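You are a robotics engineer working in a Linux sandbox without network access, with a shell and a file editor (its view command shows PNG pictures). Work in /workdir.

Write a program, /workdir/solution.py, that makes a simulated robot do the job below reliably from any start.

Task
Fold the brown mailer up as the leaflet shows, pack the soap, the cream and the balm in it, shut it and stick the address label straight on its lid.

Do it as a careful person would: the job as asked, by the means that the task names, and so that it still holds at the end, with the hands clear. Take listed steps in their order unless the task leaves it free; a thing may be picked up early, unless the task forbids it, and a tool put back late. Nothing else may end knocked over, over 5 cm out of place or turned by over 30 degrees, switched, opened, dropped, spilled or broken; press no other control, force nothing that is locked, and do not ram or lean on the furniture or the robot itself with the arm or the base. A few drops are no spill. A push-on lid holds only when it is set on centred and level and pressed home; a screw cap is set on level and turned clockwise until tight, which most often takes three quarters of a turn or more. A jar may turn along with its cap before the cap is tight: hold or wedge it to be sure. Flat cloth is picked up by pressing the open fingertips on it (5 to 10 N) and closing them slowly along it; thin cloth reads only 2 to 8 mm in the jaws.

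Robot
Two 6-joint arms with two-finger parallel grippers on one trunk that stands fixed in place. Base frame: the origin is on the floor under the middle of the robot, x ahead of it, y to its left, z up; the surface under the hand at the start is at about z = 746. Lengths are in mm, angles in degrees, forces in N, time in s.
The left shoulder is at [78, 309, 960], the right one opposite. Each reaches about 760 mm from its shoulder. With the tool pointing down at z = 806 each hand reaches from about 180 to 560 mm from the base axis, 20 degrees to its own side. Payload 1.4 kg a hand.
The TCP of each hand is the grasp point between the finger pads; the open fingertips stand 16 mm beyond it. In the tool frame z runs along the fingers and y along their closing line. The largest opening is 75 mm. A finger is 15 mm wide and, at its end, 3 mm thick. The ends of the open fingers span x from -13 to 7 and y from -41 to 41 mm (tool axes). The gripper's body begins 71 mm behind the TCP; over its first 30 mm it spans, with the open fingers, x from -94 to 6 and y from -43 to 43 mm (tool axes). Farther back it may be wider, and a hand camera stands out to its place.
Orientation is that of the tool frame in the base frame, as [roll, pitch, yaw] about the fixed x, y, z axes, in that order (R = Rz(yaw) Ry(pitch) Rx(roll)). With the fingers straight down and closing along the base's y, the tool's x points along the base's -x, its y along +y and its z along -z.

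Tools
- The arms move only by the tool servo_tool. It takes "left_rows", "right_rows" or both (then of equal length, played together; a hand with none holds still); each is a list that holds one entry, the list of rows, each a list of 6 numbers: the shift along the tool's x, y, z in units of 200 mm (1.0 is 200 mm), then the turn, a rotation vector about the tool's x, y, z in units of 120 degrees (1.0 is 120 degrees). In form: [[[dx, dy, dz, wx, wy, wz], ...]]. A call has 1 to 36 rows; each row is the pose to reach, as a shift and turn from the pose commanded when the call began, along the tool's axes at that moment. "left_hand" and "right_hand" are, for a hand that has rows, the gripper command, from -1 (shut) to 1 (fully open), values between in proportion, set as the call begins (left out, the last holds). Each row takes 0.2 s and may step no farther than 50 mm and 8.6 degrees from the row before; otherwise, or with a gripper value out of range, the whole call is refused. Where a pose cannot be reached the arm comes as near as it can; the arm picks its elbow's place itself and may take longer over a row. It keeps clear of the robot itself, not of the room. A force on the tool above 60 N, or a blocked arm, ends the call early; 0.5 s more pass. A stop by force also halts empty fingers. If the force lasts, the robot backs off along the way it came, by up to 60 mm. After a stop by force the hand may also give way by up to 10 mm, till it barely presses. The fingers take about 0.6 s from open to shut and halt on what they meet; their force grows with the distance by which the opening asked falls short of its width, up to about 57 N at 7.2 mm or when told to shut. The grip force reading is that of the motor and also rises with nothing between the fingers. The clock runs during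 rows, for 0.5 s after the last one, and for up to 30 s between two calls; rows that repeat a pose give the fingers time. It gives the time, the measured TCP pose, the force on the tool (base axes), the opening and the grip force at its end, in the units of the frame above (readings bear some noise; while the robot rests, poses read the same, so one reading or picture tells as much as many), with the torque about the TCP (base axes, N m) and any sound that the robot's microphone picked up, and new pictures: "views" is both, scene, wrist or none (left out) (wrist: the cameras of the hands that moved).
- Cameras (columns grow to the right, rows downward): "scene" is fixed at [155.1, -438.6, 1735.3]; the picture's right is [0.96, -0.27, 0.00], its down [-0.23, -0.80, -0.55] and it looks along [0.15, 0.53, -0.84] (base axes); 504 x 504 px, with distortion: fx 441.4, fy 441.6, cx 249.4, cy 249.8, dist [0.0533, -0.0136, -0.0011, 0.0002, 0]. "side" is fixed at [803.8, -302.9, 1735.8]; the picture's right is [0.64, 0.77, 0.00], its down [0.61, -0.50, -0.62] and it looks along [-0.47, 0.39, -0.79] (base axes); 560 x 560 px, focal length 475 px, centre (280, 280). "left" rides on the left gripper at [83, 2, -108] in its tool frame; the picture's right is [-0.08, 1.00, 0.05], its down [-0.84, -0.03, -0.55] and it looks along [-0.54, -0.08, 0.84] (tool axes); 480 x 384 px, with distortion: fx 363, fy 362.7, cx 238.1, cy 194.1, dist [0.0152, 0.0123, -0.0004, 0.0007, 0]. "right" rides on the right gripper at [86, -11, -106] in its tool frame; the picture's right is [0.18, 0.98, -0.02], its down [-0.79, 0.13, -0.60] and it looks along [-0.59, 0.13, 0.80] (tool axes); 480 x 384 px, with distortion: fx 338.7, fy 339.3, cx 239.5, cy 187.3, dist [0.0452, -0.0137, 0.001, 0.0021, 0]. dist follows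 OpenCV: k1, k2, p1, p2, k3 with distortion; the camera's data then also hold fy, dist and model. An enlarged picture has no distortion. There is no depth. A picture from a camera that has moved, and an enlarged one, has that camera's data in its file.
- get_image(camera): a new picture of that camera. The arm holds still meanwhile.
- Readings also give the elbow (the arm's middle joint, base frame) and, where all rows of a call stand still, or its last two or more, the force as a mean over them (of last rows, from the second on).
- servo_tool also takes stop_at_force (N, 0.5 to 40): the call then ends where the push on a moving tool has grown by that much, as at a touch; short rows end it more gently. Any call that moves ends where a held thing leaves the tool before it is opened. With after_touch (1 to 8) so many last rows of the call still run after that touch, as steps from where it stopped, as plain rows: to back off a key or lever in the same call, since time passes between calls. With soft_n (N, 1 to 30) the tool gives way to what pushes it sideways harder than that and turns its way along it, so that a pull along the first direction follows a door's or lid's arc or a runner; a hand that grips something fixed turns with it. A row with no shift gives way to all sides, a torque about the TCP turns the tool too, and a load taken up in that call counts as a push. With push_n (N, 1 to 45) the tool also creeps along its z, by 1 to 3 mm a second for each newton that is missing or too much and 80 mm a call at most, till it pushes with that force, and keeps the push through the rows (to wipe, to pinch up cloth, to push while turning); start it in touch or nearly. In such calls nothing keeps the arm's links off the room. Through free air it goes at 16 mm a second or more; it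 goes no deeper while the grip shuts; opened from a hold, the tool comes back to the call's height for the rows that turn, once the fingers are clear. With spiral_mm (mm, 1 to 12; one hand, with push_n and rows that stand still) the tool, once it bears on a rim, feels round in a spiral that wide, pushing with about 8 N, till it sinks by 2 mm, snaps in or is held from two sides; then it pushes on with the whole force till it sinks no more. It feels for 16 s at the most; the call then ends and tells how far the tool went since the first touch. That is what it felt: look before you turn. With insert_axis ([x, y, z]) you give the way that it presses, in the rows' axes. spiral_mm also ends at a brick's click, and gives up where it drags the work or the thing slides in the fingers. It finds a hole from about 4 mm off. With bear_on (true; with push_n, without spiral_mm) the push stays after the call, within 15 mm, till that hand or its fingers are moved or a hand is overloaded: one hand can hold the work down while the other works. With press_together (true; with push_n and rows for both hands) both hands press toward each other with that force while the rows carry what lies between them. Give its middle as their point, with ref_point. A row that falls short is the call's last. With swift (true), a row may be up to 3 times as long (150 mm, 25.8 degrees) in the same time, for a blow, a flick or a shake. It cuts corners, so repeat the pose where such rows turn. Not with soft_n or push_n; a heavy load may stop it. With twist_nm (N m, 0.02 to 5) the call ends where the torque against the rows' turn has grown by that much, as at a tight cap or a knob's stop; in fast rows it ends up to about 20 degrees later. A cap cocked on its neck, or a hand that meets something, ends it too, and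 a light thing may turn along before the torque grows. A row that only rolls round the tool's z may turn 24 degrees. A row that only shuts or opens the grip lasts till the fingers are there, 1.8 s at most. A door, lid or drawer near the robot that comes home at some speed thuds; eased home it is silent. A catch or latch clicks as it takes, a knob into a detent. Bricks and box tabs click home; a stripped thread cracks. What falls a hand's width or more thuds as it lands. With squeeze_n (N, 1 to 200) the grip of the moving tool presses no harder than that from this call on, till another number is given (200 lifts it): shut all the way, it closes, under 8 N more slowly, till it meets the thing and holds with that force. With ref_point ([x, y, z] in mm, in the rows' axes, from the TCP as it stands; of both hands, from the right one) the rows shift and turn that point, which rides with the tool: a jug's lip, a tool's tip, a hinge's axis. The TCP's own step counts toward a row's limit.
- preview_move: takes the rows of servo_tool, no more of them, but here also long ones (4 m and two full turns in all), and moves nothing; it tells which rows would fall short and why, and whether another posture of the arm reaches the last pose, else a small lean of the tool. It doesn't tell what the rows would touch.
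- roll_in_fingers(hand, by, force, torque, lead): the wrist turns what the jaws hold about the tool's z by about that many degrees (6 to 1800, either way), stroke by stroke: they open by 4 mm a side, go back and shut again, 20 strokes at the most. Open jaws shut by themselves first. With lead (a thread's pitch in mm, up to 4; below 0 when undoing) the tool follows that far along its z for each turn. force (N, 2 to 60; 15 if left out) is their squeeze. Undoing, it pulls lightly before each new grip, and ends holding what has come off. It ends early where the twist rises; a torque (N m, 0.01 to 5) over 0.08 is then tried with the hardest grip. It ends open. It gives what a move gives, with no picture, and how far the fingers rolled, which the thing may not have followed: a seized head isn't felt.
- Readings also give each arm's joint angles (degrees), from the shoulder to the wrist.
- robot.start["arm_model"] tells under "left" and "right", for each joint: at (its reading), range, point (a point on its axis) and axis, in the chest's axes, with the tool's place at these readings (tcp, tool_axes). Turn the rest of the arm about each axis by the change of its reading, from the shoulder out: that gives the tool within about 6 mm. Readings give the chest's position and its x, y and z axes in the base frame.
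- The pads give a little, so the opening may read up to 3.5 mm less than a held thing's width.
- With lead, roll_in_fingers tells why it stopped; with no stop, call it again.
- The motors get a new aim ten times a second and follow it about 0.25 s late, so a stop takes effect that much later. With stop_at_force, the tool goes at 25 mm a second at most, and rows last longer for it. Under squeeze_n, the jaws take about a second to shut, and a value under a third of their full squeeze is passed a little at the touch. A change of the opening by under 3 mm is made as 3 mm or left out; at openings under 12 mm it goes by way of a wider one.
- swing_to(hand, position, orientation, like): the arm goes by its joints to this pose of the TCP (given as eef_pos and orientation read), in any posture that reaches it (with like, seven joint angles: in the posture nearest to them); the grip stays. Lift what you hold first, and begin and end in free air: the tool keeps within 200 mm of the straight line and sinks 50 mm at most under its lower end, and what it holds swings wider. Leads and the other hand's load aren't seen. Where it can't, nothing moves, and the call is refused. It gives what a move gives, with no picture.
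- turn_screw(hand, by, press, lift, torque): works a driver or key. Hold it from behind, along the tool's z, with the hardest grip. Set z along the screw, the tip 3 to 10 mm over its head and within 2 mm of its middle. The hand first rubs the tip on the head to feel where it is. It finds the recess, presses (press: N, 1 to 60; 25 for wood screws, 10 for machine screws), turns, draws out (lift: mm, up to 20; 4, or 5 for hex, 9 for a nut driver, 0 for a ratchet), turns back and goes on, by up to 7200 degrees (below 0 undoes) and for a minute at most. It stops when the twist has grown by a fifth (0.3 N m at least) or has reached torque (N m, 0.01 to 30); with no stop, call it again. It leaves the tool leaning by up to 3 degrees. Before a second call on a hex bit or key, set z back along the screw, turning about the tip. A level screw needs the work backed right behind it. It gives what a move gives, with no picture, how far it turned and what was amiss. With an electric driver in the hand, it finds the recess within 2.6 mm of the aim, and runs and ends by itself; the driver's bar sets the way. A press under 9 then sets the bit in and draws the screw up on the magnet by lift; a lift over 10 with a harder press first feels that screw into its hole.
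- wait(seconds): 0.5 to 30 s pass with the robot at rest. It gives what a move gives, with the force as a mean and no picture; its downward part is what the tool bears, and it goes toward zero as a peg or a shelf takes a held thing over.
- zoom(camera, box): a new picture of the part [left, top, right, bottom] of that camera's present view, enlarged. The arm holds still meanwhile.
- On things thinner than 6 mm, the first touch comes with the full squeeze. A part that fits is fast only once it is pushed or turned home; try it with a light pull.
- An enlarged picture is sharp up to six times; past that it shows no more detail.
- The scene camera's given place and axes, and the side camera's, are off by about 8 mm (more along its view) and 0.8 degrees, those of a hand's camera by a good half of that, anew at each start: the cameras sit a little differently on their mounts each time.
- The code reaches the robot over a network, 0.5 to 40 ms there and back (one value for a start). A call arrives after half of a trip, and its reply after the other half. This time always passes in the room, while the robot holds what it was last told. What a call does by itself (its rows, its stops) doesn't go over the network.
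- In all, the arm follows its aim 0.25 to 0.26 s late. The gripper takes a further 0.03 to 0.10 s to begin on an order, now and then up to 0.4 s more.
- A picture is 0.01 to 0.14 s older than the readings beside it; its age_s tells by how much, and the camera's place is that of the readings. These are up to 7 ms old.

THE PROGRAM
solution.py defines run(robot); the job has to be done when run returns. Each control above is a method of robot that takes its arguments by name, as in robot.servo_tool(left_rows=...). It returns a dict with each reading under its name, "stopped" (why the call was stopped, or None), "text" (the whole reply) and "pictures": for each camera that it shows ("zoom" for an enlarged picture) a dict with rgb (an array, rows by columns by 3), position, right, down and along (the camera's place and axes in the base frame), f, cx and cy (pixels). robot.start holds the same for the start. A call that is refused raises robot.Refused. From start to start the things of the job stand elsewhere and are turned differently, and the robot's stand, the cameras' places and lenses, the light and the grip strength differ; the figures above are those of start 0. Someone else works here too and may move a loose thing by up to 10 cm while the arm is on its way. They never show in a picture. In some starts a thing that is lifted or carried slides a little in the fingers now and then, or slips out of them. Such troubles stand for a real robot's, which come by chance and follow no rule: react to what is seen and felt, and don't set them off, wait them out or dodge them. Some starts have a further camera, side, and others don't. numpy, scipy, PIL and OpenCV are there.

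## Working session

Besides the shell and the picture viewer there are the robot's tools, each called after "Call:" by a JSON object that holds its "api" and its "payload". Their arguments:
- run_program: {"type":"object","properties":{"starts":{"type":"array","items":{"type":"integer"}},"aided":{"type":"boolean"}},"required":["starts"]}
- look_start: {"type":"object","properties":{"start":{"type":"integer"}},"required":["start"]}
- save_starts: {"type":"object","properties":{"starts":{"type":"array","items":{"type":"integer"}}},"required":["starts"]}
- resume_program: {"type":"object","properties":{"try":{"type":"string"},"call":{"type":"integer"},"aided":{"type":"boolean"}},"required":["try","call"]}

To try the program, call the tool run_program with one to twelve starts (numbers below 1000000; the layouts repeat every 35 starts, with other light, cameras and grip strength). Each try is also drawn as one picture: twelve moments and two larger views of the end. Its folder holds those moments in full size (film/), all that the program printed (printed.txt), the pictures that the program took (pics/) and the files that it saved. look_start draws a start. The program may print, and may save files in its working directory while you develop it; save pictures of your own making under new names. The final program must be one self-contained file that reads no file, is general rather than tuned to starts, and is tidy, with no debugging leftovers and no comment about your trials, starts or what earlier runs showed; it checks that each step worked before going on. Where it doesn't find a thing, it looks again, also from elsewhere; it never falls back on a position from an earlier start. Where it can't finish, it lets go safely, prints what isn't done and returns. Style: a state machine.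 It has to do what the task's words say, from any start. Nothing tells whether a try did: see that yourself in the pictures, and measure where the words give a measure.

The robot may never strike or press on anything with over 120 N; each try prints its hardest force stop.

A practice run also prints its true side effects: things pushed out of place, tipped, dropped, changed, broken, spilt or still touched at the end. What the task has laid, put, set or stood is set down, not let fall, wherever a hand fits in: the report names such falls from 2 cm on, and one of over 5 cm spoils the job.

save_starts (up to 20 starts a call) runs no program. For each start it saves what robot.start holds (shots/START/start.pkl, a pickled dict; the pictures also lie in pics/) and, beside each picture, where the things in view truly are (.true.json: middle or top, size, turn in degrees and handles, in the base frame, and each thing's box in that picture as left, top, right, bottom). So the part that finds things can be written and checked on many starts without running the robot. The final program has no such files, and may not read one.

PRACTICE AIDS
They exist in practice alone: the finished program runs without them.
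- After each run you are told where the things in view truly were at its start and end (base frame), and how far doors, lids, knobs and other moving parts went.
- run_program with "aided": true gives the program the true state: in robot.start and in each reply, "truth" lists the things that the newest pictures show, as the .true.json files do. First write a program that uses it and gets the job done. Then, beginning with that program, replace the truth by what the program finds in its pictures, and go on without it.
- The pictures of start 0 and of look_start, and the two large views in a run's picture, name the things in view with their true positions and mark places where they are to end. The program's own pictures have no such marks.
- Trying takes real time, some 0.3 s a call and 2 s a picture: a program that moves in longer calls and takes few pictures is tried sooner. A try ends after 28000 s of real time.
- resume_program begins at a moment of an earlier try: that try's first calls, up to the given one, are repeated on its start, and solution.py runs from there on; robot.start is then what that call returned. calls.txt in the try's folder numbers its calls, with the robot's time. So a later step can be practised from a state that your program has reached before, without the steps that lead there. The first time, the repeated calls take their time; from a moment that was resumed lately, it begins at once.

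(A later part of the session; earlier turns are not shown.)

```bash
cd /workdir && cat > tools/t10.py <<'E'
from ctx import *
import re
g,job=ctx('006_start31/ck_59.pkl'); globals().update(g)
out=pickle.load(open('/workdir/runs/036_start31/probe.pkl','rb'))
H=hand_spheres(0); names=['fing']*(len(H)-24)+['plate']*16+['mot']*2+['knob','cam']+['stalk']*4+['up%d'%i for i in range(5)]+['fore%d'%i for i in range(5)]+['end','wrist','j6']
for kind,h,poses,text,mp,mo in out:
    m=re.search(r'short: rows? ([\d, to]+)',text)
    c,r,_=body_spheres(job.arms[h],poses)
    if kind=='plate':
        P,half=job.boxes()[0]; d=box_distance(c,P,half)-r; 
    else:
        c2,r2,_=body_spheres(job.arms['left'],mp,mo); D=np.linalg.norm(c[:,:,None]-c2,axis=-1)-r[:,None]-r2; d=D.min(2)
    if not m: i=29
    else: i=int(re.findall(r'\d+',m.group(1))[0])-6
    if i<0: print(kind,'lead',text[20:110]); continue
    k=d[i].argmin()
    print(kind,'none' if not m else i,'%.0f'%d[i].min(),names[k],names[D[i,k].argmin()] if kind!='plate' else c[i,k].round(),end=' | ')
E
cd tools; timeout 60 python3 t10.py
```

```text
plate 29 -10 plate [170. -52. 135.] | plate 25 -3 plate [182. -79. 121.] | plate 27 8 plate [ 198. -210.  116.] | plate 20 9 cam [ 208. -255.  118.] | plate none 11 fing [194. -80. 131.] | plate 27 -5 cam [ 162. -288.  147.] | plate 24 14 plate [198. -59.  95.] | plate 24 11 cam [203. -63.  95.] | plate 28 4 plate [ 192. -161.  125.] | plate 15 10 cam [200. -41.  88.] | plate 28 0 plate [ 186. -100.  133.] | plate none 20 plate [ 212. -245.  131.] | plate none 19 plate [ 212. -274.  111.] | plate 28 16 plate [198. -13. 118.] | plate none -8 cam [ 161. -116.  143.] | plate none 6 plate [188. -58. 140.] | plate none 17 cam [ 214. -259.  141.] | plate none 24 plate [ 212. -171.  112.] |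 plate 28 -1 cam [ 139. -250.  151.] | plate 24 -13 wrist [189. -27. 145.] | plate 25 17 plate [197.  66.  88.] | plate 16 9 mot [201.  18. 151.] | plate none 16 plate [ 204. -161.   94.] | plate 28 1 plate [185. -46. 133.] | plate 28 -6 stalk [ 172. -284.  133.] | plate 26 -4 fing [178. -59. 132.] | plate none 1 cam [ 186. -118.  149.] | plate 27 10 plate [189.  84. 132.] | plate none -16 cam [152. -91. 136.] | plate none -11 cam [160. -41. 140.] | hand 24 4 fing plate | hand 18 29 j6 j6 | hand 23 3 j6 cam | hand 13 10 j6 j6 | hand 26 19 j6 j6 | hand 15 7 j6 wrist | hand none 28 plate plate | hand 26 -12 j6 cam | hand 15 9 j6 wrist | hand 13 5 j6 j6 | hand none 28 cam cam | hand 22 14 j6 cam | hand none 31 fing fing | hand none 5 fing fing | hand none 6 plate fing | hand none 11 fing fing | hand lead l short: row 5, 6, 7, 8, 9, 10, 11, 12, 13, 14, 15, 16, 17, 18, 19, 20, 21, 22, 23, 24, 25
hand none 10 fing fing | hand none 7 plate fing | hand none 20 fing fing | hand lead l short: row 5, 6, 7, 8, 9, 10, 11, 12, 13, 14, 15, 16, 17, 18, 19, 20, 21, 22, 23, 24, 25
hand lead l short: row 5, 6, 7, 8, 9, 10, 11, 12, 13, 14, 15, 16, 17, 18, 19, 20, 21, 22, 23, 24, 25
hand none 23 fing fing | hand none 2 fing fing | hand 29 7 cam mot | hand 18 2 j6 j6 | hand 18 19 j6 j6 | hand 25 -8 plate fing | hand 29 -24 cam mot | hand 11 14 j6 j6 | hand none 27 fing fing | hand 9 29 j6 plate | hand 26 -22 plate fing | hand none -2 plate plate | hand 27 1 j6 j6 | hand 12 11 plate fing | 
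```

```bash
cd /workdir && cat > tools/t10.py <<'E'
from ctx import *
import re,collections
g,job=ctx('006_start31/ck_59.pkl'); globals().update(g)
out=pickle.load(open('/workdir/runs/036_start31/probe.pkl','rb'))
H=hand_spheres(0); names=['fing']*(len(H)-24)+['plate']*16+['mot']*2+['knob','cam']+['stalk']*4+['up%d'%i for i in range(5)]+['fore%d'%i for i in range(5)]+['end','wrist','j6']
def nominal(h,poses):
    a=job.arms[h]; P=np.array([a.chain.links(a.joints(p))[0] for p in poses]); q,j=a.chain.posture(P)
    return np.concatenate([H[:,:3]@np.swapaxes(P[:,:3,:3],-1,-2)+P[:,None,:3,3],LINK_BLEND@j],-2),np.r_[H[:,3],LINK_RADII]
print(job.arms['left'].chain.points, job.arms['left'].chain.tool)
res=collections.defaultdict(list)
for kind,h,poses,text,mp,mo in out:
    m=re.search(r'short: rows? ([\d, to]+)',text)
    c,r=nominal(h,poses)
    if kind=='plate':
        d=box_distance(c,placed(60,0,0,job.arms[h].chain.points[0][2]-74),vec(112,424,30))-r; 
    else:
        c2,r2=nominal('left',[mp]); D=np.linalg.norm(c[:,:,None]-c2[0],axis=-1)-r[:,None]-r2; d=D.min(2)
    i=int(re.findall(r'\d+',m.group(1))[0])-6 if m else 29
    if i<0: continue
    k=d[i].argmin()
    res[kind,'hit' if m else 'none',names[k],names[D[i,k].argmin()] if kind!='plate' else ''].append(int(round(d[i].min())))
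for k in sorted(res): print(k,sorted(res[k]))
E
cd tools; timeout 60 python3 t10.py
```

```text
[[  59.9  299.9  919.2]
 [  74.5  313.6  960.1]
 [  89.5  327.7 1223.3]
 [ 272.3  499.7 1198.5]
 [ 301.6  527.3 1124.9]
 [ 272.7  500.9 1089.2]] [[ -1.   -0.   -0.  228.2]
 [ -0.    1.    0.  503.3]
 [  0.    0.   -1.  958.4]
 [  0.    0.    0.    1. ]]
('hand', 'hit', 'cam', 'mot') [-28]
('hand', 'hit', 'cam', 'wrist') [3]
('hand', 'hit', 'fing', 'plate') [7]
('hand', 'hit', 'j6', 'cam') [-7, 8, 17]
('hand', 'hit', 'j6', 'j6') [4, 6, 7, 11, 14, 15, 16, 27]
('hand', 'hit', 'j6', 'plate') [27]
('hand', 'hit', 'j6', 'wrist') [11, 12]
('hand', 'hit', 'plate', 'fing') [-13, 4]
('hand', 'hit', 'plate', 'plate') [-17]
('hand', 'none', 'cam', 'cam') [30]
('hand', 'none', 'fing', 'fing') [1, 3, 3, 11, 13, 15, 22, 24]
('hand', 'none', 'plate', 'fing') [3, 7]
('hand', 'none', 'plate', 'plate') [-7, 28]
('plate', 'hit', 'cam', '') [-9, -6, -4, 1, 5, 12, 13]
('plate', 'hit', 'fing', '') [-4]
('plate', 'hit', 'mot', '') [6]
('plate', 'hit', 'plate', '') [-6, -4, -3, 0, 5, 10, 11, 12, 12]
('plate', 'hit', 'wrist', '') [-15]
('plate', 'none', 'cam', '') [-11, -9, -8, -3, 16]
('plate', 'none', 'fing', '') [11]
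('plate', 'none', 'plate', '') [8, 19, 24, 25, 25]
```

```bash
cd /workdir && python3 - <<'E'
s=open('src/a_kin.py').read()
a=s.index("    def links(self"); b=s.index("    def jacobian")
s=s[:a]+'''    def links(self, q):
        """The tool's pose, and a point and the direction of each joint's axis; leading axes of q broadcast."""
        a = np.radians(q - self.at)[..., None, None]
        k = np.swapaxes(np.cross(self.axes[:, None], np.eye(3)), 1, 2)
        t = np.tile(np.eye(4), a.shape)
        t[..., :3, :3] += np.sin(a) * k + (1 - np.cos(a)) * (k @ k)
        t[..., :3, 3:] = self.points[..., None] - t[..., :3, :3] @ self.points[..., None]
        for i in range(1, 6):
            t[..., i, :, :] = t[..., i - 1, :, :] @ t[..., i, :, :]
        points = t[..., :3, :3] @ self.points[..., None] + t[..., :3, 3:]
        return t[..., 5, :, :] @ self.tool, points[..., 0], (t[..., :3, :3] @ self.axes[..., None])[..., 0]

'''+s[b:]
open('src/a_kin.py','w').write(s)
s=open('src/c_rig.py').read()
s=s.replace('''        foot = self.foot(self.errors)
        return np.array([foot @ self.chain.links(q + self.errors[:6])[0] for q in postures])
''','''        return self.foot(self.errors) @ self.chain.links(postures + self.errors[:6])[0]

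    def lead(self, q, push):
        """How far the joints' commands have to lie ahead for the fingertips to exert this push."""
        tool, points, axes = self.chain.links(q)
        tip = tool[..., None, :3, :3] @ TIP + tool[..., None, :3, 3]
        return np.degrees(np.cross(axes, tip - points) @ push / 1000 / STIFFNESS)
''')
s=s.replace('''            tool, points, axes = self.chain.links(q)
            lead = FRICTION * way + np.degrees(np.cross(axes, apply(tool, TIP) - points) @ push / 1000 / STIFFNESS)
''','''            lead = FRICTION * way + self.lead(q, self.push)
''')
s=s.replace('''        """Run row poses for one or both hands. Returns False where the call ended early."""''','''        """Run row poses for one or both hands, with a push of the fingertips for each row."""''')
s=s.replace('''            if reply["stopped"] or short:
                return False
        return True
''','''            if reply["stopped"] or short:
                raise Failure(f"a move of the {' and '.join(paths)} hand ended early")
''').replace("        return self.play(","        self.play(")
open('src/c_rig.py','w').write(s)
s=open('src/d_plan.py').read()
s=s.replace("44, 38, 42)","44, 40, 48)")
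s=s.replace('''def sphere_gap(''','''def plate_gap(arm, q, opening, push=np.zeros(3)):
    """Room left before the robot would refuse these postures as too near its own mounting plate."""
    tools = arm.chain.links(q + arm.lead(q, push))[0]
    hand = hand_spheres(opening)
    hand = np.vstack([hand[hand[:, 3] > 6], (-44, 0, -175, 38)])
    centres = hand[:, :3] @ np.swapaxes(tools[..., :3, :3], -1, -2) + tools[..., None, :3, 3]
    plate = frame(p=arm.chain.points[0] * vec(1, 0, 1) - 80 * EZ)
    return (box_distance(centres, plate, vec(126, 430, 36)) - hand[:, 3]).min(-1)


def sphere_gap(''')
open('src/d_plan.py','w').write(s)
s=open('src/e_survey.py').read()
s=s.replace('''        return np.minimum(np.minimum((free - radii).min(-1), 6 * margin),
                          sphere_gap(centres, radii, theirs, their_radii) - 8)''','''        return np.min([(free - radii).min(-1), 6 * margin, sphere_gap(centres, radii, theirs, their_radii) - 10,
                       plate_gap(self.arms[hand], self.arms[hand].posture(poses)[0], opening)], 0)''')
a=s.index("        opening = max(self.arms[hand].opening, grip or 0)"); b=s.index("    def rest_pose")
s=s[:a]+'''        path = self.route(hand, target, max(self.arms[hand].opening, grip or 0))
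        if then:
            path += [target] + through(target, then, speed)
        self.rig.play({hand: path}, None if grip is None else {hand: grip})

'''+s[b:]
open('src/e_survey.py','w').write(s)
s=open('src/f_moves.py').read()
s=s.replace("opening=0.0, skip=(), mate=True):","opening=0.0, skip=(), mate=True, push=np.zeros(3)):")
s=s.replace('''        near = np.flatnonzero(cost < 1)
''','''        cost = np.maximum(cost, (16 - plate_gap(arm, q, opening, push)) / 13)
        near = np.flatnonzero(cost < 1)
''')
s=s.replace("self.shape(a), opening, mate=False) for a in shapes or [{}]], 0)","self.shape(a), opening, (), False, -force * EZ)\n                         for a in shapes or [{}]], 0)")
open('src/f_moves.py','w').write(s)
E
tools/bm e11 032_start31/ck_80.pkl 31 30 | grep "hold\|wall\|choose\|Fail"
```

```text
[83 6s] hold right -115/44/-72 0.00
[86 14s] Traceback (most recent call last): | main(robot) | job.raise_back(); job.angles.update(bottom=0,back=52); true_look(job); checkpoint(job,'raised') | self.shove("left", poses[1:], [-2.5 * s.normal for s in stops[1:]], 35) | raise Failure(f"the {hand} hand was stopped") | sol.Failure: the left hand was stopped
[86 14s] wall 1 cpu 2
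```

```bash
cd /workdir && python3 - <<'E'
s=open('src/f_moves.py').read()
s=s.replace('''        if not self.rig.play({hand: path[1:]}, None if grip is None else {hand: grip}, {hand: forces[1:]}):
            raise Failure(f"the {hand} hand was stopped")
''','''        self.rig.play({hand: path[1:]}, None if grip is None else {hand: grip}, {hand: forces[1:]})
''')
open('src/f_moves.py','w').write(s)
E
tools/bm e11 032_start31/ck_80.pkl 31 30 | grep "hold\|wall\|choose\|Fail\|search"
```

```text
[83 6s] hold right -115/44/-72 0.00
[91 18s] hold right -20/30/160 0.57
[98 34s] choose left (-1, 20, 0) [0.9 0.  0.  0. ]
[98 34s] search left 3 [12.   3.9]
[117 81s] hold left 127/33/144 0.51
[119 87s] search right 4 [4.4 9.7]
[134 114s] wall 11 cpu 17
```

```bash
cd /workdir && python3 - <<'E'
s=open('src/c_rig.py').read()
s=s.replace('''                    self.arms[h].restart()
''','''                    self.settle(h, reply)
''')
s=s.replace('''    def line(self, hand, poses''','''    def settle(self, hand, reply):
        """After a call that ended early, command the hand to where it is."""
        self.arms[hand].restart()
        try:
            self.call("swing_to", hand=hand, position=list(reply[hand + "_eef_pos"]),
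                      orientation=list(reply[hand + "_orientation"]))
        except self.robot.Refused:
            pass

    def line(self, hand, poses''')
s=s.replace('''        """After a call that ended early the command lies where the tool is."""
''','')
open('src/c_rig.py','w').write(s)
E
tools/bm e11 032_start31/ck_80.pkl 31 1
```

```text
[134 114s] wall 11 cpu 18
```

Call:
{"api": "resume_program", "payload": {"try": "032_start31", "call": 80, "aided": true}}

```text
start 31: the program ran to its end; ended at 203 s after 25 calls; force stops 0; side effects: order right side is still touched; picture: runs/037_start31/film.png
truly, at the start (base frame, mm): brown mailer middle [376.0, -38.0, 746.0], turned -91.0 degrees; soap middle [579.0, 367.0, 759.0], turned -118.0 degrees; brown mailer inside top [380.0, -38.0, 747.0], turned -91.0 degrees; cream middle [484.0, 358.0, 760.0], turned 49.0 degrees; balm middle [420.0, 368.0, 759.0], turned -140.0 degrees; address label middle [374.0, -398.0, 819.0], turned -81.0 degrees; label feeder middle [399.0, -394.0, 782.0], turned -81.0 degrees; teal t-shirt middle [297.0, -599.0, 781.0], its own corners (two of the hem, then the upper outer ends) [[291.0, -678.0, 746.0], [285.0, -605.0, 746.0], [393.0, -556.0, 745.0], [210.0, -647.0, 745.0]], the middle of its top edge [315.0, -516.0, 749.0], 19% lying open; brown mailer right inner wall middle [374.0, -237.0, 746.0], turned to 0.0 degrees (shut 90.0, open 0.0); brown mailer right wall top middle [374.0, -203.0, 746.0], turned to 0.0 degrees (shut 90.0, open 0.0); washcloth middle [508.0, -575.0, 766.0], its own corners [[493.0, -622.0, 747.0], [571.0, -539.0, 747.0], [474.0, -552.0, 784.0], [410.0, -638.0, 747.0]], 28% lying open; brown mailer right front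 ear middle [288.0, -157.0, 746.0], turned to -0.0 degrees (shut 90.0, open 0.0); brown mailer right outer wall middle [375.0, -168.0, 746.0], turned to -0.0 degrees (shut 90.0, open 0.0); order board middle [484.0, 379.0, 747.0], turned -88.0 degrees; brown mailer right back ear middle [462.0, -159.0, 746.0], turned to 0.0 degrees (shut 90.0, open 0.0); left drawer of the table middle [431.0, 290.0, 649.0], slid to 0.0 (shut 0.0, open 310.0)
truly, at the end (base frame, mm): brown mailer middle [406.0, -30.0, 746.0], turned -99.0 degrees; soap middle [579.0, 367.0, 759.0], turned -118.0 degrees; brown mailer inside top [410.0, -31.0, 747.0], turned -99.0 degrees; cream middle [484.0, 358.0, 760.0], turned 49.0 degrees; balm middle [420.0, 368.0, 759.0], turned -140.0 degrees; address label middle [374.0, -398.0, 819.0], turned -81.0 degrees; brown mailer right inner wall middle [374.0, -227.0, 746.0], turned to -0.3 degrees (shut 90.0, open 0.0); brown mailer right wall top middle [380.0, -193.0, 746.0], turned to 1.4 degrees (shut 90.0, open 0.0); brown mailer right outer wall middle [385.0, -159.0, 746.0], turned to -0.0 degrees (shut 90.0, open 0.0); brown mailer front wall middle [328.0, -18.0, 767.0], turned to 43.0 degrees (shut 90.0, open 0.0); brown mailer right back ear middle [449.0, -159.0, 775.0], turned to -0.9 degrees (shut 90.0, open 0.0); brown mailer right front ear middle [310.0, -136.0, 767.0], turned to 1.3 degrees (shut 90.0, open 0.0); brown mailer left front ear middle [347.0, 101.0, 766.0], turned to -0.0 degrees (shut 90.0, open 0.0); brown mailer right lid wing middle [466.0, -152.0, 862.0], turned to 0.0 degrees (shut 90.0, open 0.0); label feeder middle [399.0, -394.0, 782.0], turned -81.0 degrees; brown mailer back wall middle [468.0, -40.0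, 777.0], turned to 78.8 degrees (shut 90.0, open 0.0)
truly, parts that move: brown mailer right inner wall turns from 90 (shut) to 0 (open) degrees: 0 at the start, -0.5 to 0.1 on the way, -0.3 at the end; brown mailer right wall top turns from 90 (shut) to 0 (open) degrees: 0 at the start, 0 to 1.4 on the way, 1.4 at the end; brown mailer right front ear turns from 90 (shut) to 0 (open) degrees: -0 at the start, -0 to 1.3 on the way, 1.3 at the end; brown mailer right outer wall turns from 90 (shut) to 0 (open) degrees: -0 at the start, -0 to 3.5 on the way, -0 at the end; brown mailer right back ear turns from 90 (shut) to 0 (open) degrees: 0 at the start, -5.7 to 0 on the way, -0.9 at the end; left drawer of the table slides from 0 (shut) to 310 (open) mm: 0 at the start, 0 to 0 on the way, 0 at the end; brown mailer left inner wall turns from 90 (shut) to 0 (open) degrees: 0 at the start, 0 to 16.2 on the way, 4.5 at the end; brown mailer left outer wall turns from 90 (shut) to 0 (open) degrees: -0 at the start, -0 to 13.4 on the way, 0 at the end
```

```bash
cd /workdir && tools/nn; python3 tools/show.py -c 4 -s 330 2>&1 | tail -1
```

```text
[86 135s] raised l at [49.9 80.3 87.2] err [-0.8 2.3 -7.9] box[376, -31] yaw-1 Llid wing=-6 front=27 back=98
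[90 145s] let go l at [131.2 77.8 62.9] err [ 2. -0.2 2.1] box[375, -33] yaw0 Llid wing=-5 front=27 back=51
[91 146s] look [4. 0. 0.] box[375, -33] yaw0 Llid wing=-5 front=27 back=51
[95 162s] back l at [-10.2 72.1 55.4] err [4.3 0.1 2.6] box[374, -33] yaw0 Llid wing=-5 Lback ear=-3 Rback ear=-4 lid=8 back=138
[96 171s] back l at [-10.5 72. 55.2] err [ 4.1 -0. 2.4] box[374, -33] yaw0 Llid wing=-5 Lback ear=-6 Rback ear=-6 lid=7 back=138
[97 174s] back l at [95.9 72.9 83.4] err [1.4 0.9 1.3] box[374, -33] yaw0 Llid wing=-5 back=80
[98 175s] look [-1. 0. 0.] box[374, -33] yaw0 Llid wing=-5 back=80
[98 175s] search left 4 [9. 7.8]
[100 190s] front l at [-25.1 35.1 19.8] err [-24.2 9.1 -16.6] w 30.40 box[398, -31] yaw-6 front=78 back=79
[101 200s] front l at [-18.6 38.5 21.8] err [-17.8 12.5 -14.6] w 30.40 box[406, -30, 747] yaw-9 tilt1 front=77 back=79
[102 202s] front l at [-72.2 24.3 88.9] err [ 0.2 -1.7 -1.2] w 30.00 box[406, -30] yaw-9 front=43 back=79
[103 203s] look [31. 3. -9.] box[406, -30] yaw-9 front=43 back=79
[105 203s] search left 4 [ 12. -555.1]
[105 203s] self.crease(side, f"{side} {wall} ear", (u, s * 135), 2.5, 143) | self.go(hand, shifted(poses[0], 12 * stops[0].normal), 0) | self.rig.play({hand: path}, None if grip is None else {hand: grip}) | args = {h + "_rows": [self.arms[h].rows(p[part], pushes[h][part])] for h, p in paths.items()} | raise Failure(f"the {self.hand} hand cannot reach its next pose") | <run_path>.Failure: the left hand cannot reach its next pose
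[105 203s] wall 148 cpu 21
ck_105.pkl ck_91.pkl ck_98.pkl /workdir/runs/037_start31 2
```

```bash
cd /workdir && tools/n | grep "plan\|choose" | tail -3; python3 tools/show.py -c 4 -s 400 2>&1 | tail -1
```

```text
[93 154s] plan left ['81/77/-144', '74/66/-162', '69/55/-162', '69/55/-162', '69/55/-162'] [1.3 0.8 0.3 0.3 0.3]
[98 175s] choose left (-1, 20, 0) [0.6 0. 0. 0. ]
[105 203s] plan left ['83/55/-108', '82/44/-108', '82/44/-108', '82/44/-108', '98/44/-108', '115/44/-108', '115/44/-108'] [0.9 0.4 0.3 0.3 0.3 0.2 0.3]
/workdir/runs/037_start31 2
```

View /workdir/view/a.png

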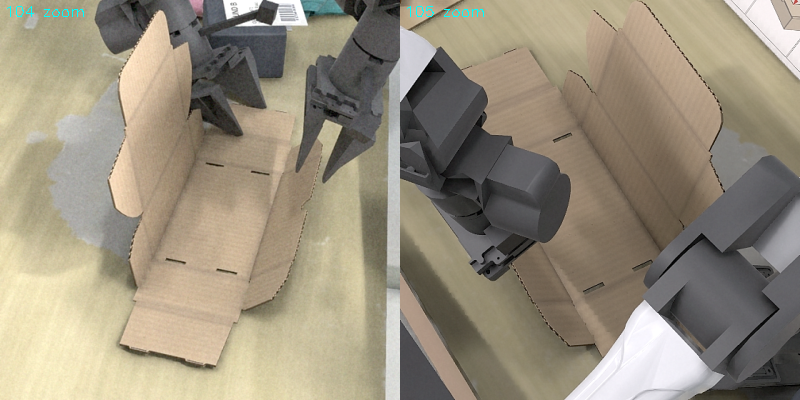

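```bash
cd /workdir && python3 - <<'E'
s=open('src/h_walls.py').read()
a=s.index("    def behind(self"); b=s.index("    def raise_back")
s=s[:a]+'''    def behind(self, panel, point, changes, off=0.0):
        """A stop on the outer face of a panel, in the shape that the mailer has after these changes."""
        angles = self.shape(changes)
        place, normal = self.face(panel, (*point, -off), angles)
        return Stop(place, -normal, angles)

'''+s[b:]
a=s.index("    def crease(self"); b=s.index("    def set_back")
s=s[:a]+'''    def crease(self, hand, name, point, force, end=OVERBEND, panel=None):
        """Push on a panel's outer face until its crease is at the end angle, let it set, and ease it back."""
        now = self.angles.get(name, 0.0)
        steps = np.linspace(now, end, 1 + math.ceil((end - now) / 24))
        stops = [self.behind(panel or name, point, {name: a}, 9 * (a == now)) for a in steps]
        poses = self.plan(hand, stops)
        self.go(hand, poses[0], 0)
        self.shove(hand, poses, [-force * s.normal * min(1, (a - now) / 90) for s, a in zip(stops, steps)], 35)
        st(self, name, hand)  # TRACE
        self.rig.call("wait", seconds=10)
        rest = max(0, np.searchsorted(steps, 0.6 * end - 8) - 1)
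        self.rig.line(hand, poses[rest:-1][::-1], 80)
        self.angles[name] = 0.57 * end
        st(self, name, hand)  # TRACE

'''+s[b:]
a=s.index("    def set_front(self"); b=s.index("    def fold_ears")
s=s[:a]+'''    def set_front(self):
        """Carry the front wall's edge up on an open finger, then push it on over with the fingertip."""
        hand, opening = "left", 26
        crease = self.rim("bottom", (-DEPTH, 26), 180)
        steps = [self.angles["front"] - 8] + [a for a in range(45, 151, 15) if a > self.angles["front"] + 5]

        def at(way, tilt, lean, angle, out=0.0):
            edge = 62.6 * vec(math.cos(math.radians(angle)), math.sin(math.radians(angle))) + (0, MID)
            slope = math.radians(max(angle, 90 - tilt))
            tip = edge - 11 * vec(math.cos(slope), math.sin(slope))
            return fork(crease, way, opening, tilt, lean, tip[0] + MID + out, max(tip[1], 5))

        pick = self.choose(
            hand, [(abs(t - 20) / 40 + abs(b) / 100, (w, t, b)) for w in (1, -1) for t in (8, 14, 20) for b in (-20, 0, 20)],
            [(lambda w, t, b, a=a: at(w, t, b, a, 6), self.shape({"front": 0}), opening) for a in (steps[0], 90, 150)])
        first = at(*pick, steps[0], 6)
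        self.go(hand, shifted(first, 40 * EZ), opening, [first])
        poses = [at(*pick, a) for a in steps]
        self.shove(hand, poses, [max(0, a - 25) / 24 * self.panel("front", {"front": a})[:3, 2] for a in steps], 11)
        st(self, "front", hand)  # TRACE
        self.rig.call("wait", seconds=10)
        st(self, "front", hand)  # TRACE
        self.rig.line(hand, [at(*pick, a) for a in (130, 110, 90, 70)] + [shifted(at(*pick, 70), 30 * EZ)], 80)
        self.angles["front"] = 83
        st(self, "front", hand)  # TRACE

'''+s[b:]
open('src/h_walls.py','w').write(s)
E
sed -i '/job.raise_back/d; /job.set_back/d' exp/e11.py
tools/bm e11 037_start31/ck_98.pkl 31 1
```

```text
[135 86s] wall 8 cpu 14
```

Call:
{"api": "resume_program", "payload": {"try": "037_start31", "call": 98, "aided": true}}

```text
start 31: the program ran to its end; ended at 330 s after 37 calls; force stops 0; side effects: none; picture: runs/038_start31/film.png
truly, at the start (base frame, mm): brown mailer middle [376.0, -38.0, 746.0], turned -91.0 degrees; soap middle [579.0, 367.0, 759.0], turned -118.0 degrees; brown mailer inside top [380.0, -38.0, 747.0], turned -91.0 degrees; cream middle [484.0, 358.0, 760.0], turned 49.0 degrees; balm middle [420.0, 368.0, 759.0], turned -140.0 degrees; address label middle [374.0, -398.0, 819.0], turned -81.0 degrees; label feeder middle [399.0, -394.0, 782.0], turned -81.0 degrees; teal t-shirt middle [297.0, -599.0, 781.0], its own corners (two of the hem, then the upper outer ends) [[291.0, -678.0, 746.0], [285.0, -605.0, 746.0], [393.0, -556.0, 745.0], [210.0, -647.0, 745.0]], the middle of its top edge [315.0, -516.0, 749.0], 19% lying open; brown mailer right inner wall middle [374.0, -237.0, 746.0], turned to 0.0 degrees (shut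 90.0, open 0.0); brown mailer right wall top middle [374.0, -203.0, 746.0], turned to 0.0 degrees (shut 90.0, open 0.0); washcloth middle [508.0, -575.0, 766.0], its own corners [[493.0, -622.0, 747.0], [571.0, -539.0, 747.0], [474.0, -552.0, 784.0], [410.0, -638.0, 747.0]], 28% lying open; brown mailer right front ear middle [288.0, -157.0, 746.0], turned to -0.0 degrees (shut 90.0, open 0.0); brown mailer right outer wall middle [375.0, -168.0, 746.0], turned to -0.0 degrees (shut 90.0, open 0.0); order board middle [484.0, 379.0, 747.0], turned -88.0 degrees; brown mailer right back ear middle [462.0, -159.0, 746.0], turned to 0.0 degrees (shut 90.0, open 0.0); left drawer of the table middle [431.0, 290.0, 649.0], slid to 0.0 (shut 0.0, open 310.0)
truly, at the end (base frame, mm): brown mailer middle [384.0, -33.0, 746.0], turned -79.0 degrees; soap middle [579.0, 367.0, 759.0], turned -118.0 degrees; brown mailer inside top [388.0, -32.0, 747.0], turned -79.0 degrees; cream middle [484.0, 358.0, 760.0], turned 49.0 degrees; balm middle [420.0, 368.0, 759.0], turned -140.0 degrees; address label middle [374.0, -398.0, 819.0], turned -81.0 degrees; label feeder middle [399.0, -394.0, 782.0], turned -81.0 degrees; teal t-shirt middle [297.0, -599.0, 781.0], its own corners (two of the hem, then the upper outer ends) [[291.0, -678.0, 746.0], [285.0, -605.0, 746.0], [393.0, -556.0, 745.0], [210.0, -647.0, 745.0]], the middle of its top edge [315.0, -516.0, 749.0], 19% lying open; order board middle [484.0, 379.0, 747.0], turned -88.0 degrees; brown mailer right front ear middle [348.0, -162.0, 776.0], turned to 1.5 degrees (shut 90.0, open 0.0); brown mailer right inner wall middle [423.0, -228.0, 746.0], turned to -0.2 degrees (shut 90.0, open 0.0); brown mailer right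 wall top middle [416.0, -195.0, 746.0], turned to 0.3 degrees (shut 90.0, open 0.0); brown mailer left inner wall middle [345.0, 162.0, 748.0], turned to 4.2 degrees (shut 90.0, open 0.0); washcloth middle [508.0, -575.0, 766.0], its own corners [[493.0, -622.0, 747.0], [571.0, -539.0, 747.0], [474.0, -552.0, 784.0], [410.0, -638.0, 747.0]], 28% lying open; right drawer of the table middle [392.0, -309.0, 649.0], slid to 0.0 (shut 0.0, open 310.0); brown mailer right outer wall middle [409.0, -161.0, 746.0], turned to 0.0 degrees (shut 90.0, open 0.0)
truly, parts that move: brown mailer right inner wall turns from 90 (shut) to 0 (open) degrees: 0 at the start, -0.4 to 0.1 on the way, -0.2 at the end; brown mailer right wall top turns from 90 (shut) to 0 (open) degrees: 0 at the start, 0 to 2.8 on the way, 0.3 at the end; brown mailer right front ear turns from 90 (shut) to 0 (open) degrees: -0 at the start, -5.7 to 8.9 on the way, 1.5 at the end; brown mailer right outer wall turns from 90 (shut) to 0 (open) degrees: -0 at the start, -0 to 3.5 on the way, 0 at the end; brown mailer right back ear turns from 90 (shut) to 0 (open) degrees: 0 at the start, -9.3 to 0 on the way, -1.4 at the end; left drawer of the table slides from 0 (shut) to 310 (open) mm: 0 at the start, 0 to 0 on the way, 0 at the end; brown mailer front wall turns from 90 (shut) to 0 (open) degrees: 21.8 at the start, 21.8 to 138.7 on the way, 82.4 at the end; brown mailer left inner wall turns from 90 (shut) to 0 (open) degrees: 4.5 at the start, 4.2 to 4.5 on the way, 4.2 at the end
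```

```bash
cd /workdir && tools/nn; python3 tools/show.py -c 4 -s 330 2>&1 | tail -1
```

```text
[98 0s] search left 3 [ 9.6 12. ]
[102 202s] front l at [-9.4 28.6 35.2] err [-8.4 2.6 3.4] w 26.10 box[381, -32] yaw-2 front=139 back=80 Rfront ear=-5 Lfront ear=-4
[103 213s] front l at [-9.3 28.6 35.3] err [-8.3 2.6 3.5] w 26.10 box[381, -32] yaw-2 front=139 back=80 Rfront ear=-6 Lfront ear=-6
[104 215s] front l at [-61.7 27. 83.8] err [ 1.7 1. -0.6] w 26.10 box[381, -32] yaw-2 front=82 back=80
[105 216s] look [ 6. 1. -2.] box[381, -32] yaw-2 front=82 back=80
[109 230s] left back ear l at [51.4 70.4 48.6] err [14. 5.4 3.5] box[367, -35, 757] yaw1 tilt5 Rtop=3 back=103 Llid wing=-9
[111 242s] left back ear l at [ 31.7 113.9 48.1] err [ 3.3 -0. 1.3] box[367, -34] yaw1 Llid wing=-7 Linner=4
[113 250s] left front ear l at [-44.6 63.6 42.5] err [-11.9 -3.4 -2.1] box[367, -34] yaw1 front=82
[115 262s] left front ear l at [-24.7 114. 43.2] err [ 1.6 0.3 -2.3] box[367, -34] yaw1 Linner=4 Llid wing=-6
[118 266s] look [-14. -2. 3.] box[367, -34] yaw1 Linner=4 Llid wing=-6
[120 272s] search right 5 [ 5.3 10. ]
[122 287s] right back ear r at [ 44. -64. 46.5] err [6.4 0.9 1.3] box[367, -34] yaw1 front=82 back=67
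[124 299s] right back ear r at [ 31.5 -120.4 45.3] err [-1. -0. -0.7] box[367, -34] yaw1 front=82 back=67
[126 308s] right front ear r at [-50.1 -66. 40.9] err [-16.5 0.4 -3.6] box[372, -34] yaw4 Rfront ear=9 front=100 back=67
[128 320s] right front ear r at [ -33. -111.9 45.9] err [-6.7 2.1 0.4] box[376, -34] yaw7 Rfront ear=6 front=100 back=67
[133 330s] look [17. 1. 10.] box[384, -33] yaw11 Linner=4
[135 330s] wall 221 cpu 10
ck_107.pkl ck_118.pkl ck_135.pkl /workdir/runs/038_start31 4
```

View /workdir/view/a.png

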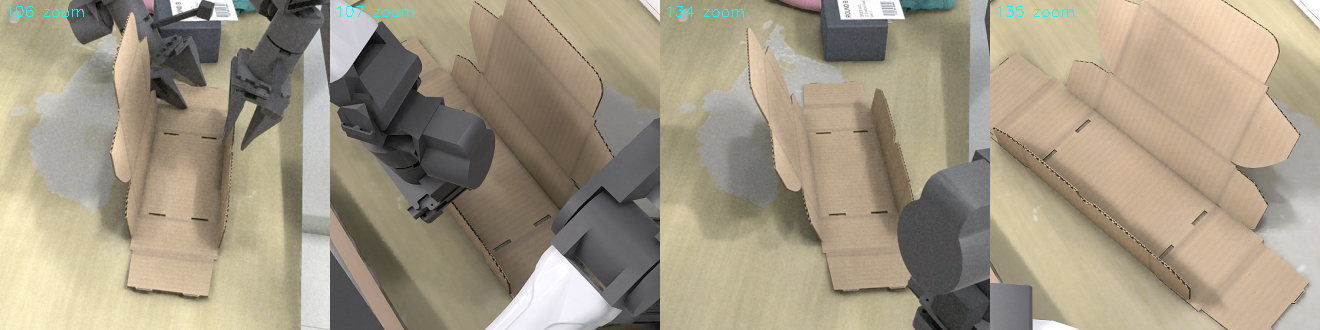

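```bash
cd /workdir && sed -i 's/(("back", 96), ("front", -96))/(("back", 66), ("front", -66))/; s/(u, s \* 135), 2.5, 143)/(u, s * 139), 2.0, 145)/' src/h_walls.py && sed -i '/job.set_front/d' exp/e11.py && tools/bm e11 038_start31/ck_107.pkl 31 12 | grep -v CHECK
```

```text
[107 0s] plan left ['83/55/162', '83/55/162', '83/55/162', '97/55/180', '111/55/-162', '125/55/-144', '125/55/-144', '125/55/-144'] [0.  0.4 0.3 0.3 0.2 0.2 0.3 0.3]
[111 13s] plan left ['127/33/-108', '127/33/-108', '127/33/-108', '127/33/-108', '106/33/-108', '106/33/-108', '106/33/-108', '106/33/-108'] [0.  0.4 0.3 0.3 0.3 0.4 0.3 0.4]
[118 25s] hold left 127/33/180 0.37
[120 31s] plan right ['-82/44/180', '-82/44/180', '-82/44/180', '-82/44/180', '-98/44/162', '-111/55/144', '-111/55/144', '-111/55/144'] [0.  0.4 0.3 0.3 0.3 0.2 0.3 0.4]
[124 40s] plan right ['-106/33/126', '-115/44/126', '-115/44/126', '-115/44/126', '-115/44/126', '-115/44/126', '-115/44/126', '-115/44/126'] [0.  0.4 0.3 0.3 0.3 0.3 0.4 0.4]
[135 58s] wall 7 cpu 13
```

Call:
{"api": "resume_program", "payload": {"try": "038_start31", "call": 107, "aided": true}}

```text
start 31: the program ran to its end; ended at 325 s after 28 calls; force stops 0; side effects: none; picture: runs/039_start31/film.png
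truly, at the start (base frame, mm): brown mailer middle [376.0, -38.0, 746.0], turned -91.0 degrees; soap middle [579.0, 367.0, 759.0], turned -118.0 degrees; brown mailer inside top [380.0, -38.0, 747.0], turned -91.0 degrees; cream middle [484.0, 358.0, 760.0], turned 49.0 degrees; balm middle [420.0, 368.0, 759.0], turned -140.0 degrees; address label middle [374.0, -398.0, 819.0], turned -81.0 degrees; label feeder middle [399.0, -394.0, 782.0], turned -81.0 degrees; teal t-shirt middle [297.0, -599.0, 781.0], its own corners (two of the hem, then the upper outer ends) [[291.0, -678.0, 746.0], [285.0, -605.0, 746.0], [393.0, -556.0, 745.0], [210.0, -647.0, 745.0]], the middle of its top edge [315.0, -516.0, 749.0], 19% lying open; brown mailer right inner wall middle [374.0, -237.0, 746.0], turned to 0.0 degrees (shut 90.0, open 0.0); brown mailer right wall top middle [374.0, -203.0, 746.0], turned to 0.0 degrees (shut 90.0, open 0.0); washcloth middle [508.0, -575.0, 766.0], its own corners [[493.0, -622.0, 747.0], [571.0, -539.0, 747.0], [474.0, -552.0, 784.0], [410.0, -638.0, 747.0]], 28% lying open; brown mailer right front ear middle [288.0, -157.0, 746.0], turned to -0.0 degrees (shut 90.0, open 0.0); brown mailer right outer wall middle [375.0, -168.0, 746.0], turned to -0.0 degrees (shut 90.0, open 0.0); order board middle [484.0, 379.0, 747.0], turned -88.0 degrees; brown mailer right back ear middle [462.0, -159.0, 746.0], turned to 0.0 degrees (shut 90.0, open 0.0); left drawer of the table middle [431.0, 290.0, 649.0], slid to 0.0 (shut 0.0, open 310.0)
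truly, at the end (base frame, mm): brown mailer middle [378.0, -33.0, 746.0], turned -91.0 degrees; soap middle [579.0, 367.0, 759.0], turned -118.0 degrees; brown mailer inside top [382.0, -33.0, 747.0], turned -91.0 degrees; cream middle [484.0, 358.0, 760.0], turned 49.0 degrees; balm middle [420.0, 368.0, 759.0], turned -140.0 degrees; address label middle [374.0, -398.0, 819.0], turned -81.0 degrees; label feeder middle [399.0, -394.0, 782.0], turned -81.0 degrees; teal t-shirt middle [297.0, -599.0, 781.0], its own corners (two of the hem, then the upper outer ends) [[291.0, -678.0, 746.0], [285.0, -605.0, 746.0], [393.0, -556.0, 745.0], [210.0, -647.0, 745.0]], the middle of its top edge [315.0, -516.0, 749.0], 19% lying open; brown mailer right inner wall middle [376.0, -233.0, 746.0], turned to -0.4 degrees (shut 90.0, open 0.0); order board middle [484.0, 379.0, 747.0], turned -88.0 degrees; brown mailer right wall top middle [376.0, -198.0, 746.0], turned to 0.3 degrees (shut 90.0, open 0.0); brown mailer right front ear middle [339.0, -129.0, 781.0], turned to 86.3 degrees (shut 90.0, open 0.0); washcloth middle [508.0, -575.0, 766.0], its own corners [[493.0, -622.0, 747.0], [571.0, -539.0, 747.0], [474.0, -552.0, 784.0], [410.0, -638.0, 747.0]], 28% lying open; brown mailer right outer wall middle [377.0, -163.0, 746.0], turned to 0.0 degrees (shut 90.0, open 0.0); right drawer of the table middle [392.0, -309.0, 649.0], slid to 0.0 (shut 0.0, open 310.0); brown mailer left inner wall middle [380.0, 166.0, 748.0], turned to 4.5 degrees (shut 90.0, open 0.0)
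truly, parts that move: brown mailer right inner wall turns from 90 (shut) to 0 (open) degrees: 0 at the start, -0.4 to 0 on the way, -0.4 at the end; brown mailer right wall top turns from 90 (shut) to 0 (open) degrees: 0 at the start, 0 to 0.5 on the way, 0.3 at the end; brown mailer right front ear turns from 90 (shut) to 0 (open) degrees: -0 at the start, -5.7 to 145.1 on the way, 86.3 at the end; brown mailer right outer wall turns from 90 (shut) to 0 (open) degrees: -0 at the start, -0 to 1.7 on the way, 0 at the end; brown mailer right back ear turns from 90 (shut) to 0 (open) degrees: 0 at the start, -0.9 to 130.4 on the way, 76.5 at the end; left drawer of the table slides from 0 (shut) to 310 (open) mm: 0 at the start, 0 to 0 on the way, 0 at the end; brown mailer left lid wing turns from 90 (shut) to 0 (open) degrees: -5.2 at the start, -5.2 to -5.2 on the way, -5.2 at the end; brown mailer left back ear turns from 90 (shut) to 0 (open) degrees: -0.9 at the start, -0.9 to 158.4 on the way, 94.5 at the end
```

```bash
cd /workdir && tools/nn; python3 tools/show.py -c 4 -s 400 2>&1 | tail -1
```

```text
[109 228s] left back ear l at [33.1 59.4 18.8] err [ 3.2 -2. 2.8] box[381, -32] yaw-2 Lback ear=158 back=71
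[111 241s] left back ear l at [ 22.4 121. 16.2] err [-0.4 0.1 -1.1] box[381, -32] yaw-2 Lback ear=95 Linner=4
[113 252s] left front ear l at [-32.8 62. 13.6] err [-5.7 -1. -1.5] box[381, -32] yaw-2 Lfront ear=147 front=79 Lback ear=95
[115 264s] left front ear l at [-12.8 121. 18.8] err [ 9.6 -0.7 3.2] box[381, -32] yaw-2 Lfront ear=70 Lback ear=95 Linner=4
[118 267s] look [-1. 0. 0.] box[380, -32] yaw-2 Lfront ear=71 Lback ear=95 Linner=4
[122 281s] right back ear r at [ 25.9 -62.3 13. ] err [-3.4 -0.4 -3.1] box[378, -32] yaw-1 Rback ear=130 front=78 back=54 Lfront ear=71 Lback ear=95
[124 294s] right back ear r at [ 22. -119.7 16.8] err [-0.7 1. -0.5] box[378, -33] yaw-1 Rback ear=76 front=78 back=60 Lfront ear=71 Lback ear=95
[126 304s] right front ear r at [-34.8 -63. 12.1] err [-8.2 0.4 -3.1] box[378, -33] yaw-1 Rfront ear=145 front=78 back=60 Rback ear=76 Lfront ear=71 Lback ear=94
[128 316s] right front ear r at [ -21.9 -120. 16.4] err [-0.2 0.2 0.6] box[378, -33] yaw-1 Rfront ear=86 front=78 back=60 Rback ear=76 Lfront ear=71 Lback ear=94
[133 325s] look [-3. -1. 1.] box[378, -33] yaw-1 Rfront ear=86 Linner=4
[135 325s] wall 151 cpu 8
ck_118.pkl ck_135.pkl /workdir/runs/039_start31 2
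```

View /workdir/view/a.png

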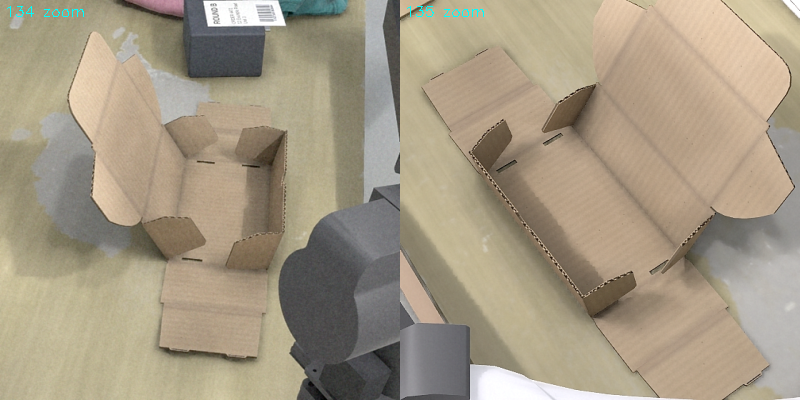

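```bash
cd /workdir && cat > tools/ser.py <<'E'
import sys,glob,pickle,numpy as np
run=sorted(glob.glob('/workdir/runs/'+sys.argv[1]+'*'))[-1]
for e in pickle.load(open(run+'/log.pkl','rb')):
    T={t['name'][13:]:t for t in e['reply'].get('truth',[])}
    b=[round(np.degrees(np.arctan2(abs(t['axis'][2]),np.sign(t['axis'][2])*t['axis'][0]))) for k,t in T.items() if 'back ear' in k]
    print(e['n'],e['tool'][:2],'%.0f'%e['reply'].get('clock',0),b[:1],end=' | ')
E
python3 tools/ser.py 039; echo; python3 tools/ser.py 038
```

```text
108 se 223 [80] | 109 se 228 [71] | 110 wa 239 [71] | 111 se 241 [71] | 112 se 246 [71] | 113 se 252 [71] | 114 wa 262 [71] | 115 se 264 [71] | 116 se 265 [71] | 117 se 266 [71] | 118 wa 267 [71] | 119 se 272 [71] | 120 se 273 [71] | 121 se 276 [71] | 122 se 281 [54] | 123 wa 292 [54] | 124 se 294 [59] | 125 se 299 [59] | 126 se 304 [59] | 127 wa 315 [59] | 128 se 316 [59] | 129 se 317 [59] | 130 se 318 [59] | 131 se 320 [59] | 132 se 324 [] | 133 wa 325 [] | 134 zo 0 [] | 135 zo 0 [] | 
99 se 184 [80] | 100 se 188 [80] | 101 se 196 [80] | 102 se 202 [80] | 103 wa 213 [80] | 104 se 215 [80] | 105 wa 216 [80] | 106 zo 0 [80] | 107 zo 0 [80] | 108 se 225 [65] | 109 se 230 [103] | 110 wa 240 [103] | 111 se 242 [95] | 112 se 246 [80] | 113 se 250 [80] | 114 wa 261 [80] | 115 se 262 [80] | 116 se 264 [80] | 117 se 265 [80] | 118 wa 266 [80] | 119 se 271 [80] | 120 se 272 [80] | 121 se 282 [67] | 122 se 287 [67] | 123 wa 297 [67] | 124 se 299 [67] | 125 se 303 [67] | 126 se 308 [67] | 127 wa 318 [67] | 128 se 320 [68] | 129 se 321 [68] | 130 se 322 [68] | 131 se 325 [68] | 132 se 329 [] | 133 wa 330 [] | 134 zo 0 [] | 135 zo 0 [] | 
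```

```bash
cd /workdir
python3 - <<'E'
s=open('src/h_walls.py').read()
s=s.replace("def crease(self, hand, name, point, force, end=OVERBEND, panel=None):","def crease(self, hand, name, point, force, end, panel=None, seconds=10):")
s=s.replace('''        self.rig.call("wait", seconds=10)
        rest =''','''        self.rig.call("wait", seconds=seconds)
        rest =''')
open('src/h_walls.py','w').write(s)
E
cat > src/i_sides.py <<'E'
from h_walls import *  # DEV


# ---------------------------------------------------------------- the double side walls

def polar(length, angle):
    return length * vec(math.cos(math.radians(angle)), math.sin(math.radians(angle)))


def on_flap(outer, roll, along):
    """How far out from the side crease, and how high, a point on the inner wall's outer face is."""
    return (polar(TOP_AT - WIDTH, outer) + polar(INNER_AT - TOP_AT, outer + roll / 2) + polar(along, outer + roll)
            + polar(MID, outer + roll - 90) + (0, MID))


class SideFolder(WallFolder):

    def raise_flap(self, hand):
        """Carry the side flap up by its edge until the outer wall stands and the inner wall leans in."""
        s, opening = SIGN[hand], 30
        crease = self.rim("bottom", (-2, s * WIDTH), s * 90)
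        length = INNER_END - INNER_AT

        def at(lean, outer, roll):
            tilt = np.interp(outer, (10, 90), (45, 25))
            tip = on_flap(outer, roll, length) - polar(15, max(outer + roll, 90 - tilt))
            return fork(crease, s, opening, tilt, -lean * min(1, outer / 60), tip[0], max(tip[1], 4))

        steps = ((10, 8), (25, 12), (45, 16), (65, 22), (82, 32), (92, 50), (94, 75))
        lean, = self.choose(hand, [(b / 200, (b,)) for b in range(0, 41, 5)],
                            [(lambda b, k=k: at(b, *k), self.angles, opening) for k in steps[2::2]])
        self.pry(hand)
        self.rig.line(hand, [at(lean, *steps[0]) @ frame(p=(0, -s * 10, 0))], 40)
        self.shove(hand, [at(lean, *k) for k in steps[1:]], [crease[:3, :3] @ vec(0, *polar(1, sum(k) + 90)) for k in steps[1:]],
                   60, opening)
        st(self, "flap up", hand)  # TRACE
        self.rig.call("wait", seconds=5)
        self.rig.line(hand, [at(lean, *k) for k in ((85, 55), (65, 40), (45, 28), (32, 22))], 80)
        st(self, "flap eased", hand)  # TRACE

    def roll_flap(self, hand):
        """One finger rolls the inner wall over the ears, the other backs the outer wall; then they pinch."""
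        s, wide = SIGN[hand], 62
        crease = self.rim("bottom", (-2, s * WIDTH), s * 90)
        outer, roll = self.angles[hand + " outer"], self.angles[hand + " top"] + self.angles[hand + " inner"]

        def over(lean, outer, roll, tilt, off=0.0):
            tip = on_flap(outer, roll, 38) + polar(off + 1, outer + roll - 90) + polar(wide, -tilt)
            return fork(crease, s, wide, tilt, -lean, *tip)

        def astride(lean, opening, height, tilt):
            return fork(crease, s, opening, tilt, -lean, MID, height)

        steep = np.clip(112 - outer - roll, 20, 50)
        steps = [(outer, roll, steep, 10), ((outer + 85) / 2, roll + 8, steep), (86, 55, 22), (92, 80, 20), (92, 108, 15)]
        lean, = self.choose(hand, [(b / 200, (b,)) for b in range(0, 41, 5)],
                            [(lambda b: over(b, *steps[0]), self.angles, wide),
                             (lambda b: over(b, *steps[-1]), self.shape({hand + " outer": 0}), wide),
                             (lambda b: astride(b, 12, 25, 0), self.shape({hand + " outer": 0}), 30)])
        self.go(hand, over(lean, *steps[0]), wide)
        self.shove(hand, [over(lean, *k) for k in steps[1:]],
                   [crease[:3, :3] @ vec(0, *polar(2, k[0] + k[1] + 90)) for k in steps[1:]], 45)
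        st(self, "over", hand); snap(self, 130, at=(0, s * 60, 40))  # TRACE
        for opening, height, tilt in ((50, 38, 10), (40, 33, 6), (30, 28, 3), (21, 26, 0), (13, 26, 0), (0, 26, 0), (13, 25, 0)):
            self.rig.play({hand: [astride(lean, max(opening, 9), height, tilt)] * 2}, {hand: opening})
            st(self, "pinch", hand)  # TRACE
        snap(self, 130, at=(0, s * 60, 40))  # TRACE
        self.rig.grip(hand, 30)
        st(self, "open", hand)  # TRACE
        self.rig.line(hand, [shifted(self.arms[hand].goal, 70 * EZ)])
        st(self, "off", hand)  # TRACE
E
cat > exp/e13.py <<'E'
def main(robot):
    job=revive(SideFolder,robot); rig=job.rig; true_obstacles(job)
    job.angles.update({'back':60,'front':78,'left back ear':94,'left front ear':71,'right back ear':76,'right front ear':86})
    job.hold('right',-8,-45,24)
    job.crease('left','back',(165,70),2,97,'lid',0.5); job.angles['back']=80; true_look(job); checkpoint(job,'ready')
    job.raise_flap('left'); job.angles.update({'left outer':48,'left top':25,'left inner':8}); true_look(job); checkpoint(job,'flap up')
    job.roll_flap('left'); job.park('left'); snap(job,130,at=(0,60,40)); checkpoint(job,'rolled')
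E
tools/bm e13 039_start31/ck_135.pkl 31 12 | grep -v CHECK
```

```text
[135 0s] hold right -120/22/-162 0.27
[137 5s] plan left ['81/77/-162', '74/66/-162', '74/66/-162'] [0.6 0.7 0.4]
[137 5s] search left 2 [12.   3.2]
[142 14s] choose left (20,) [0. 0. 0.]
[153 38s] choose left (15,) [0.  0.5 0.9]
[171 55s] wall 2 cpu 3
```

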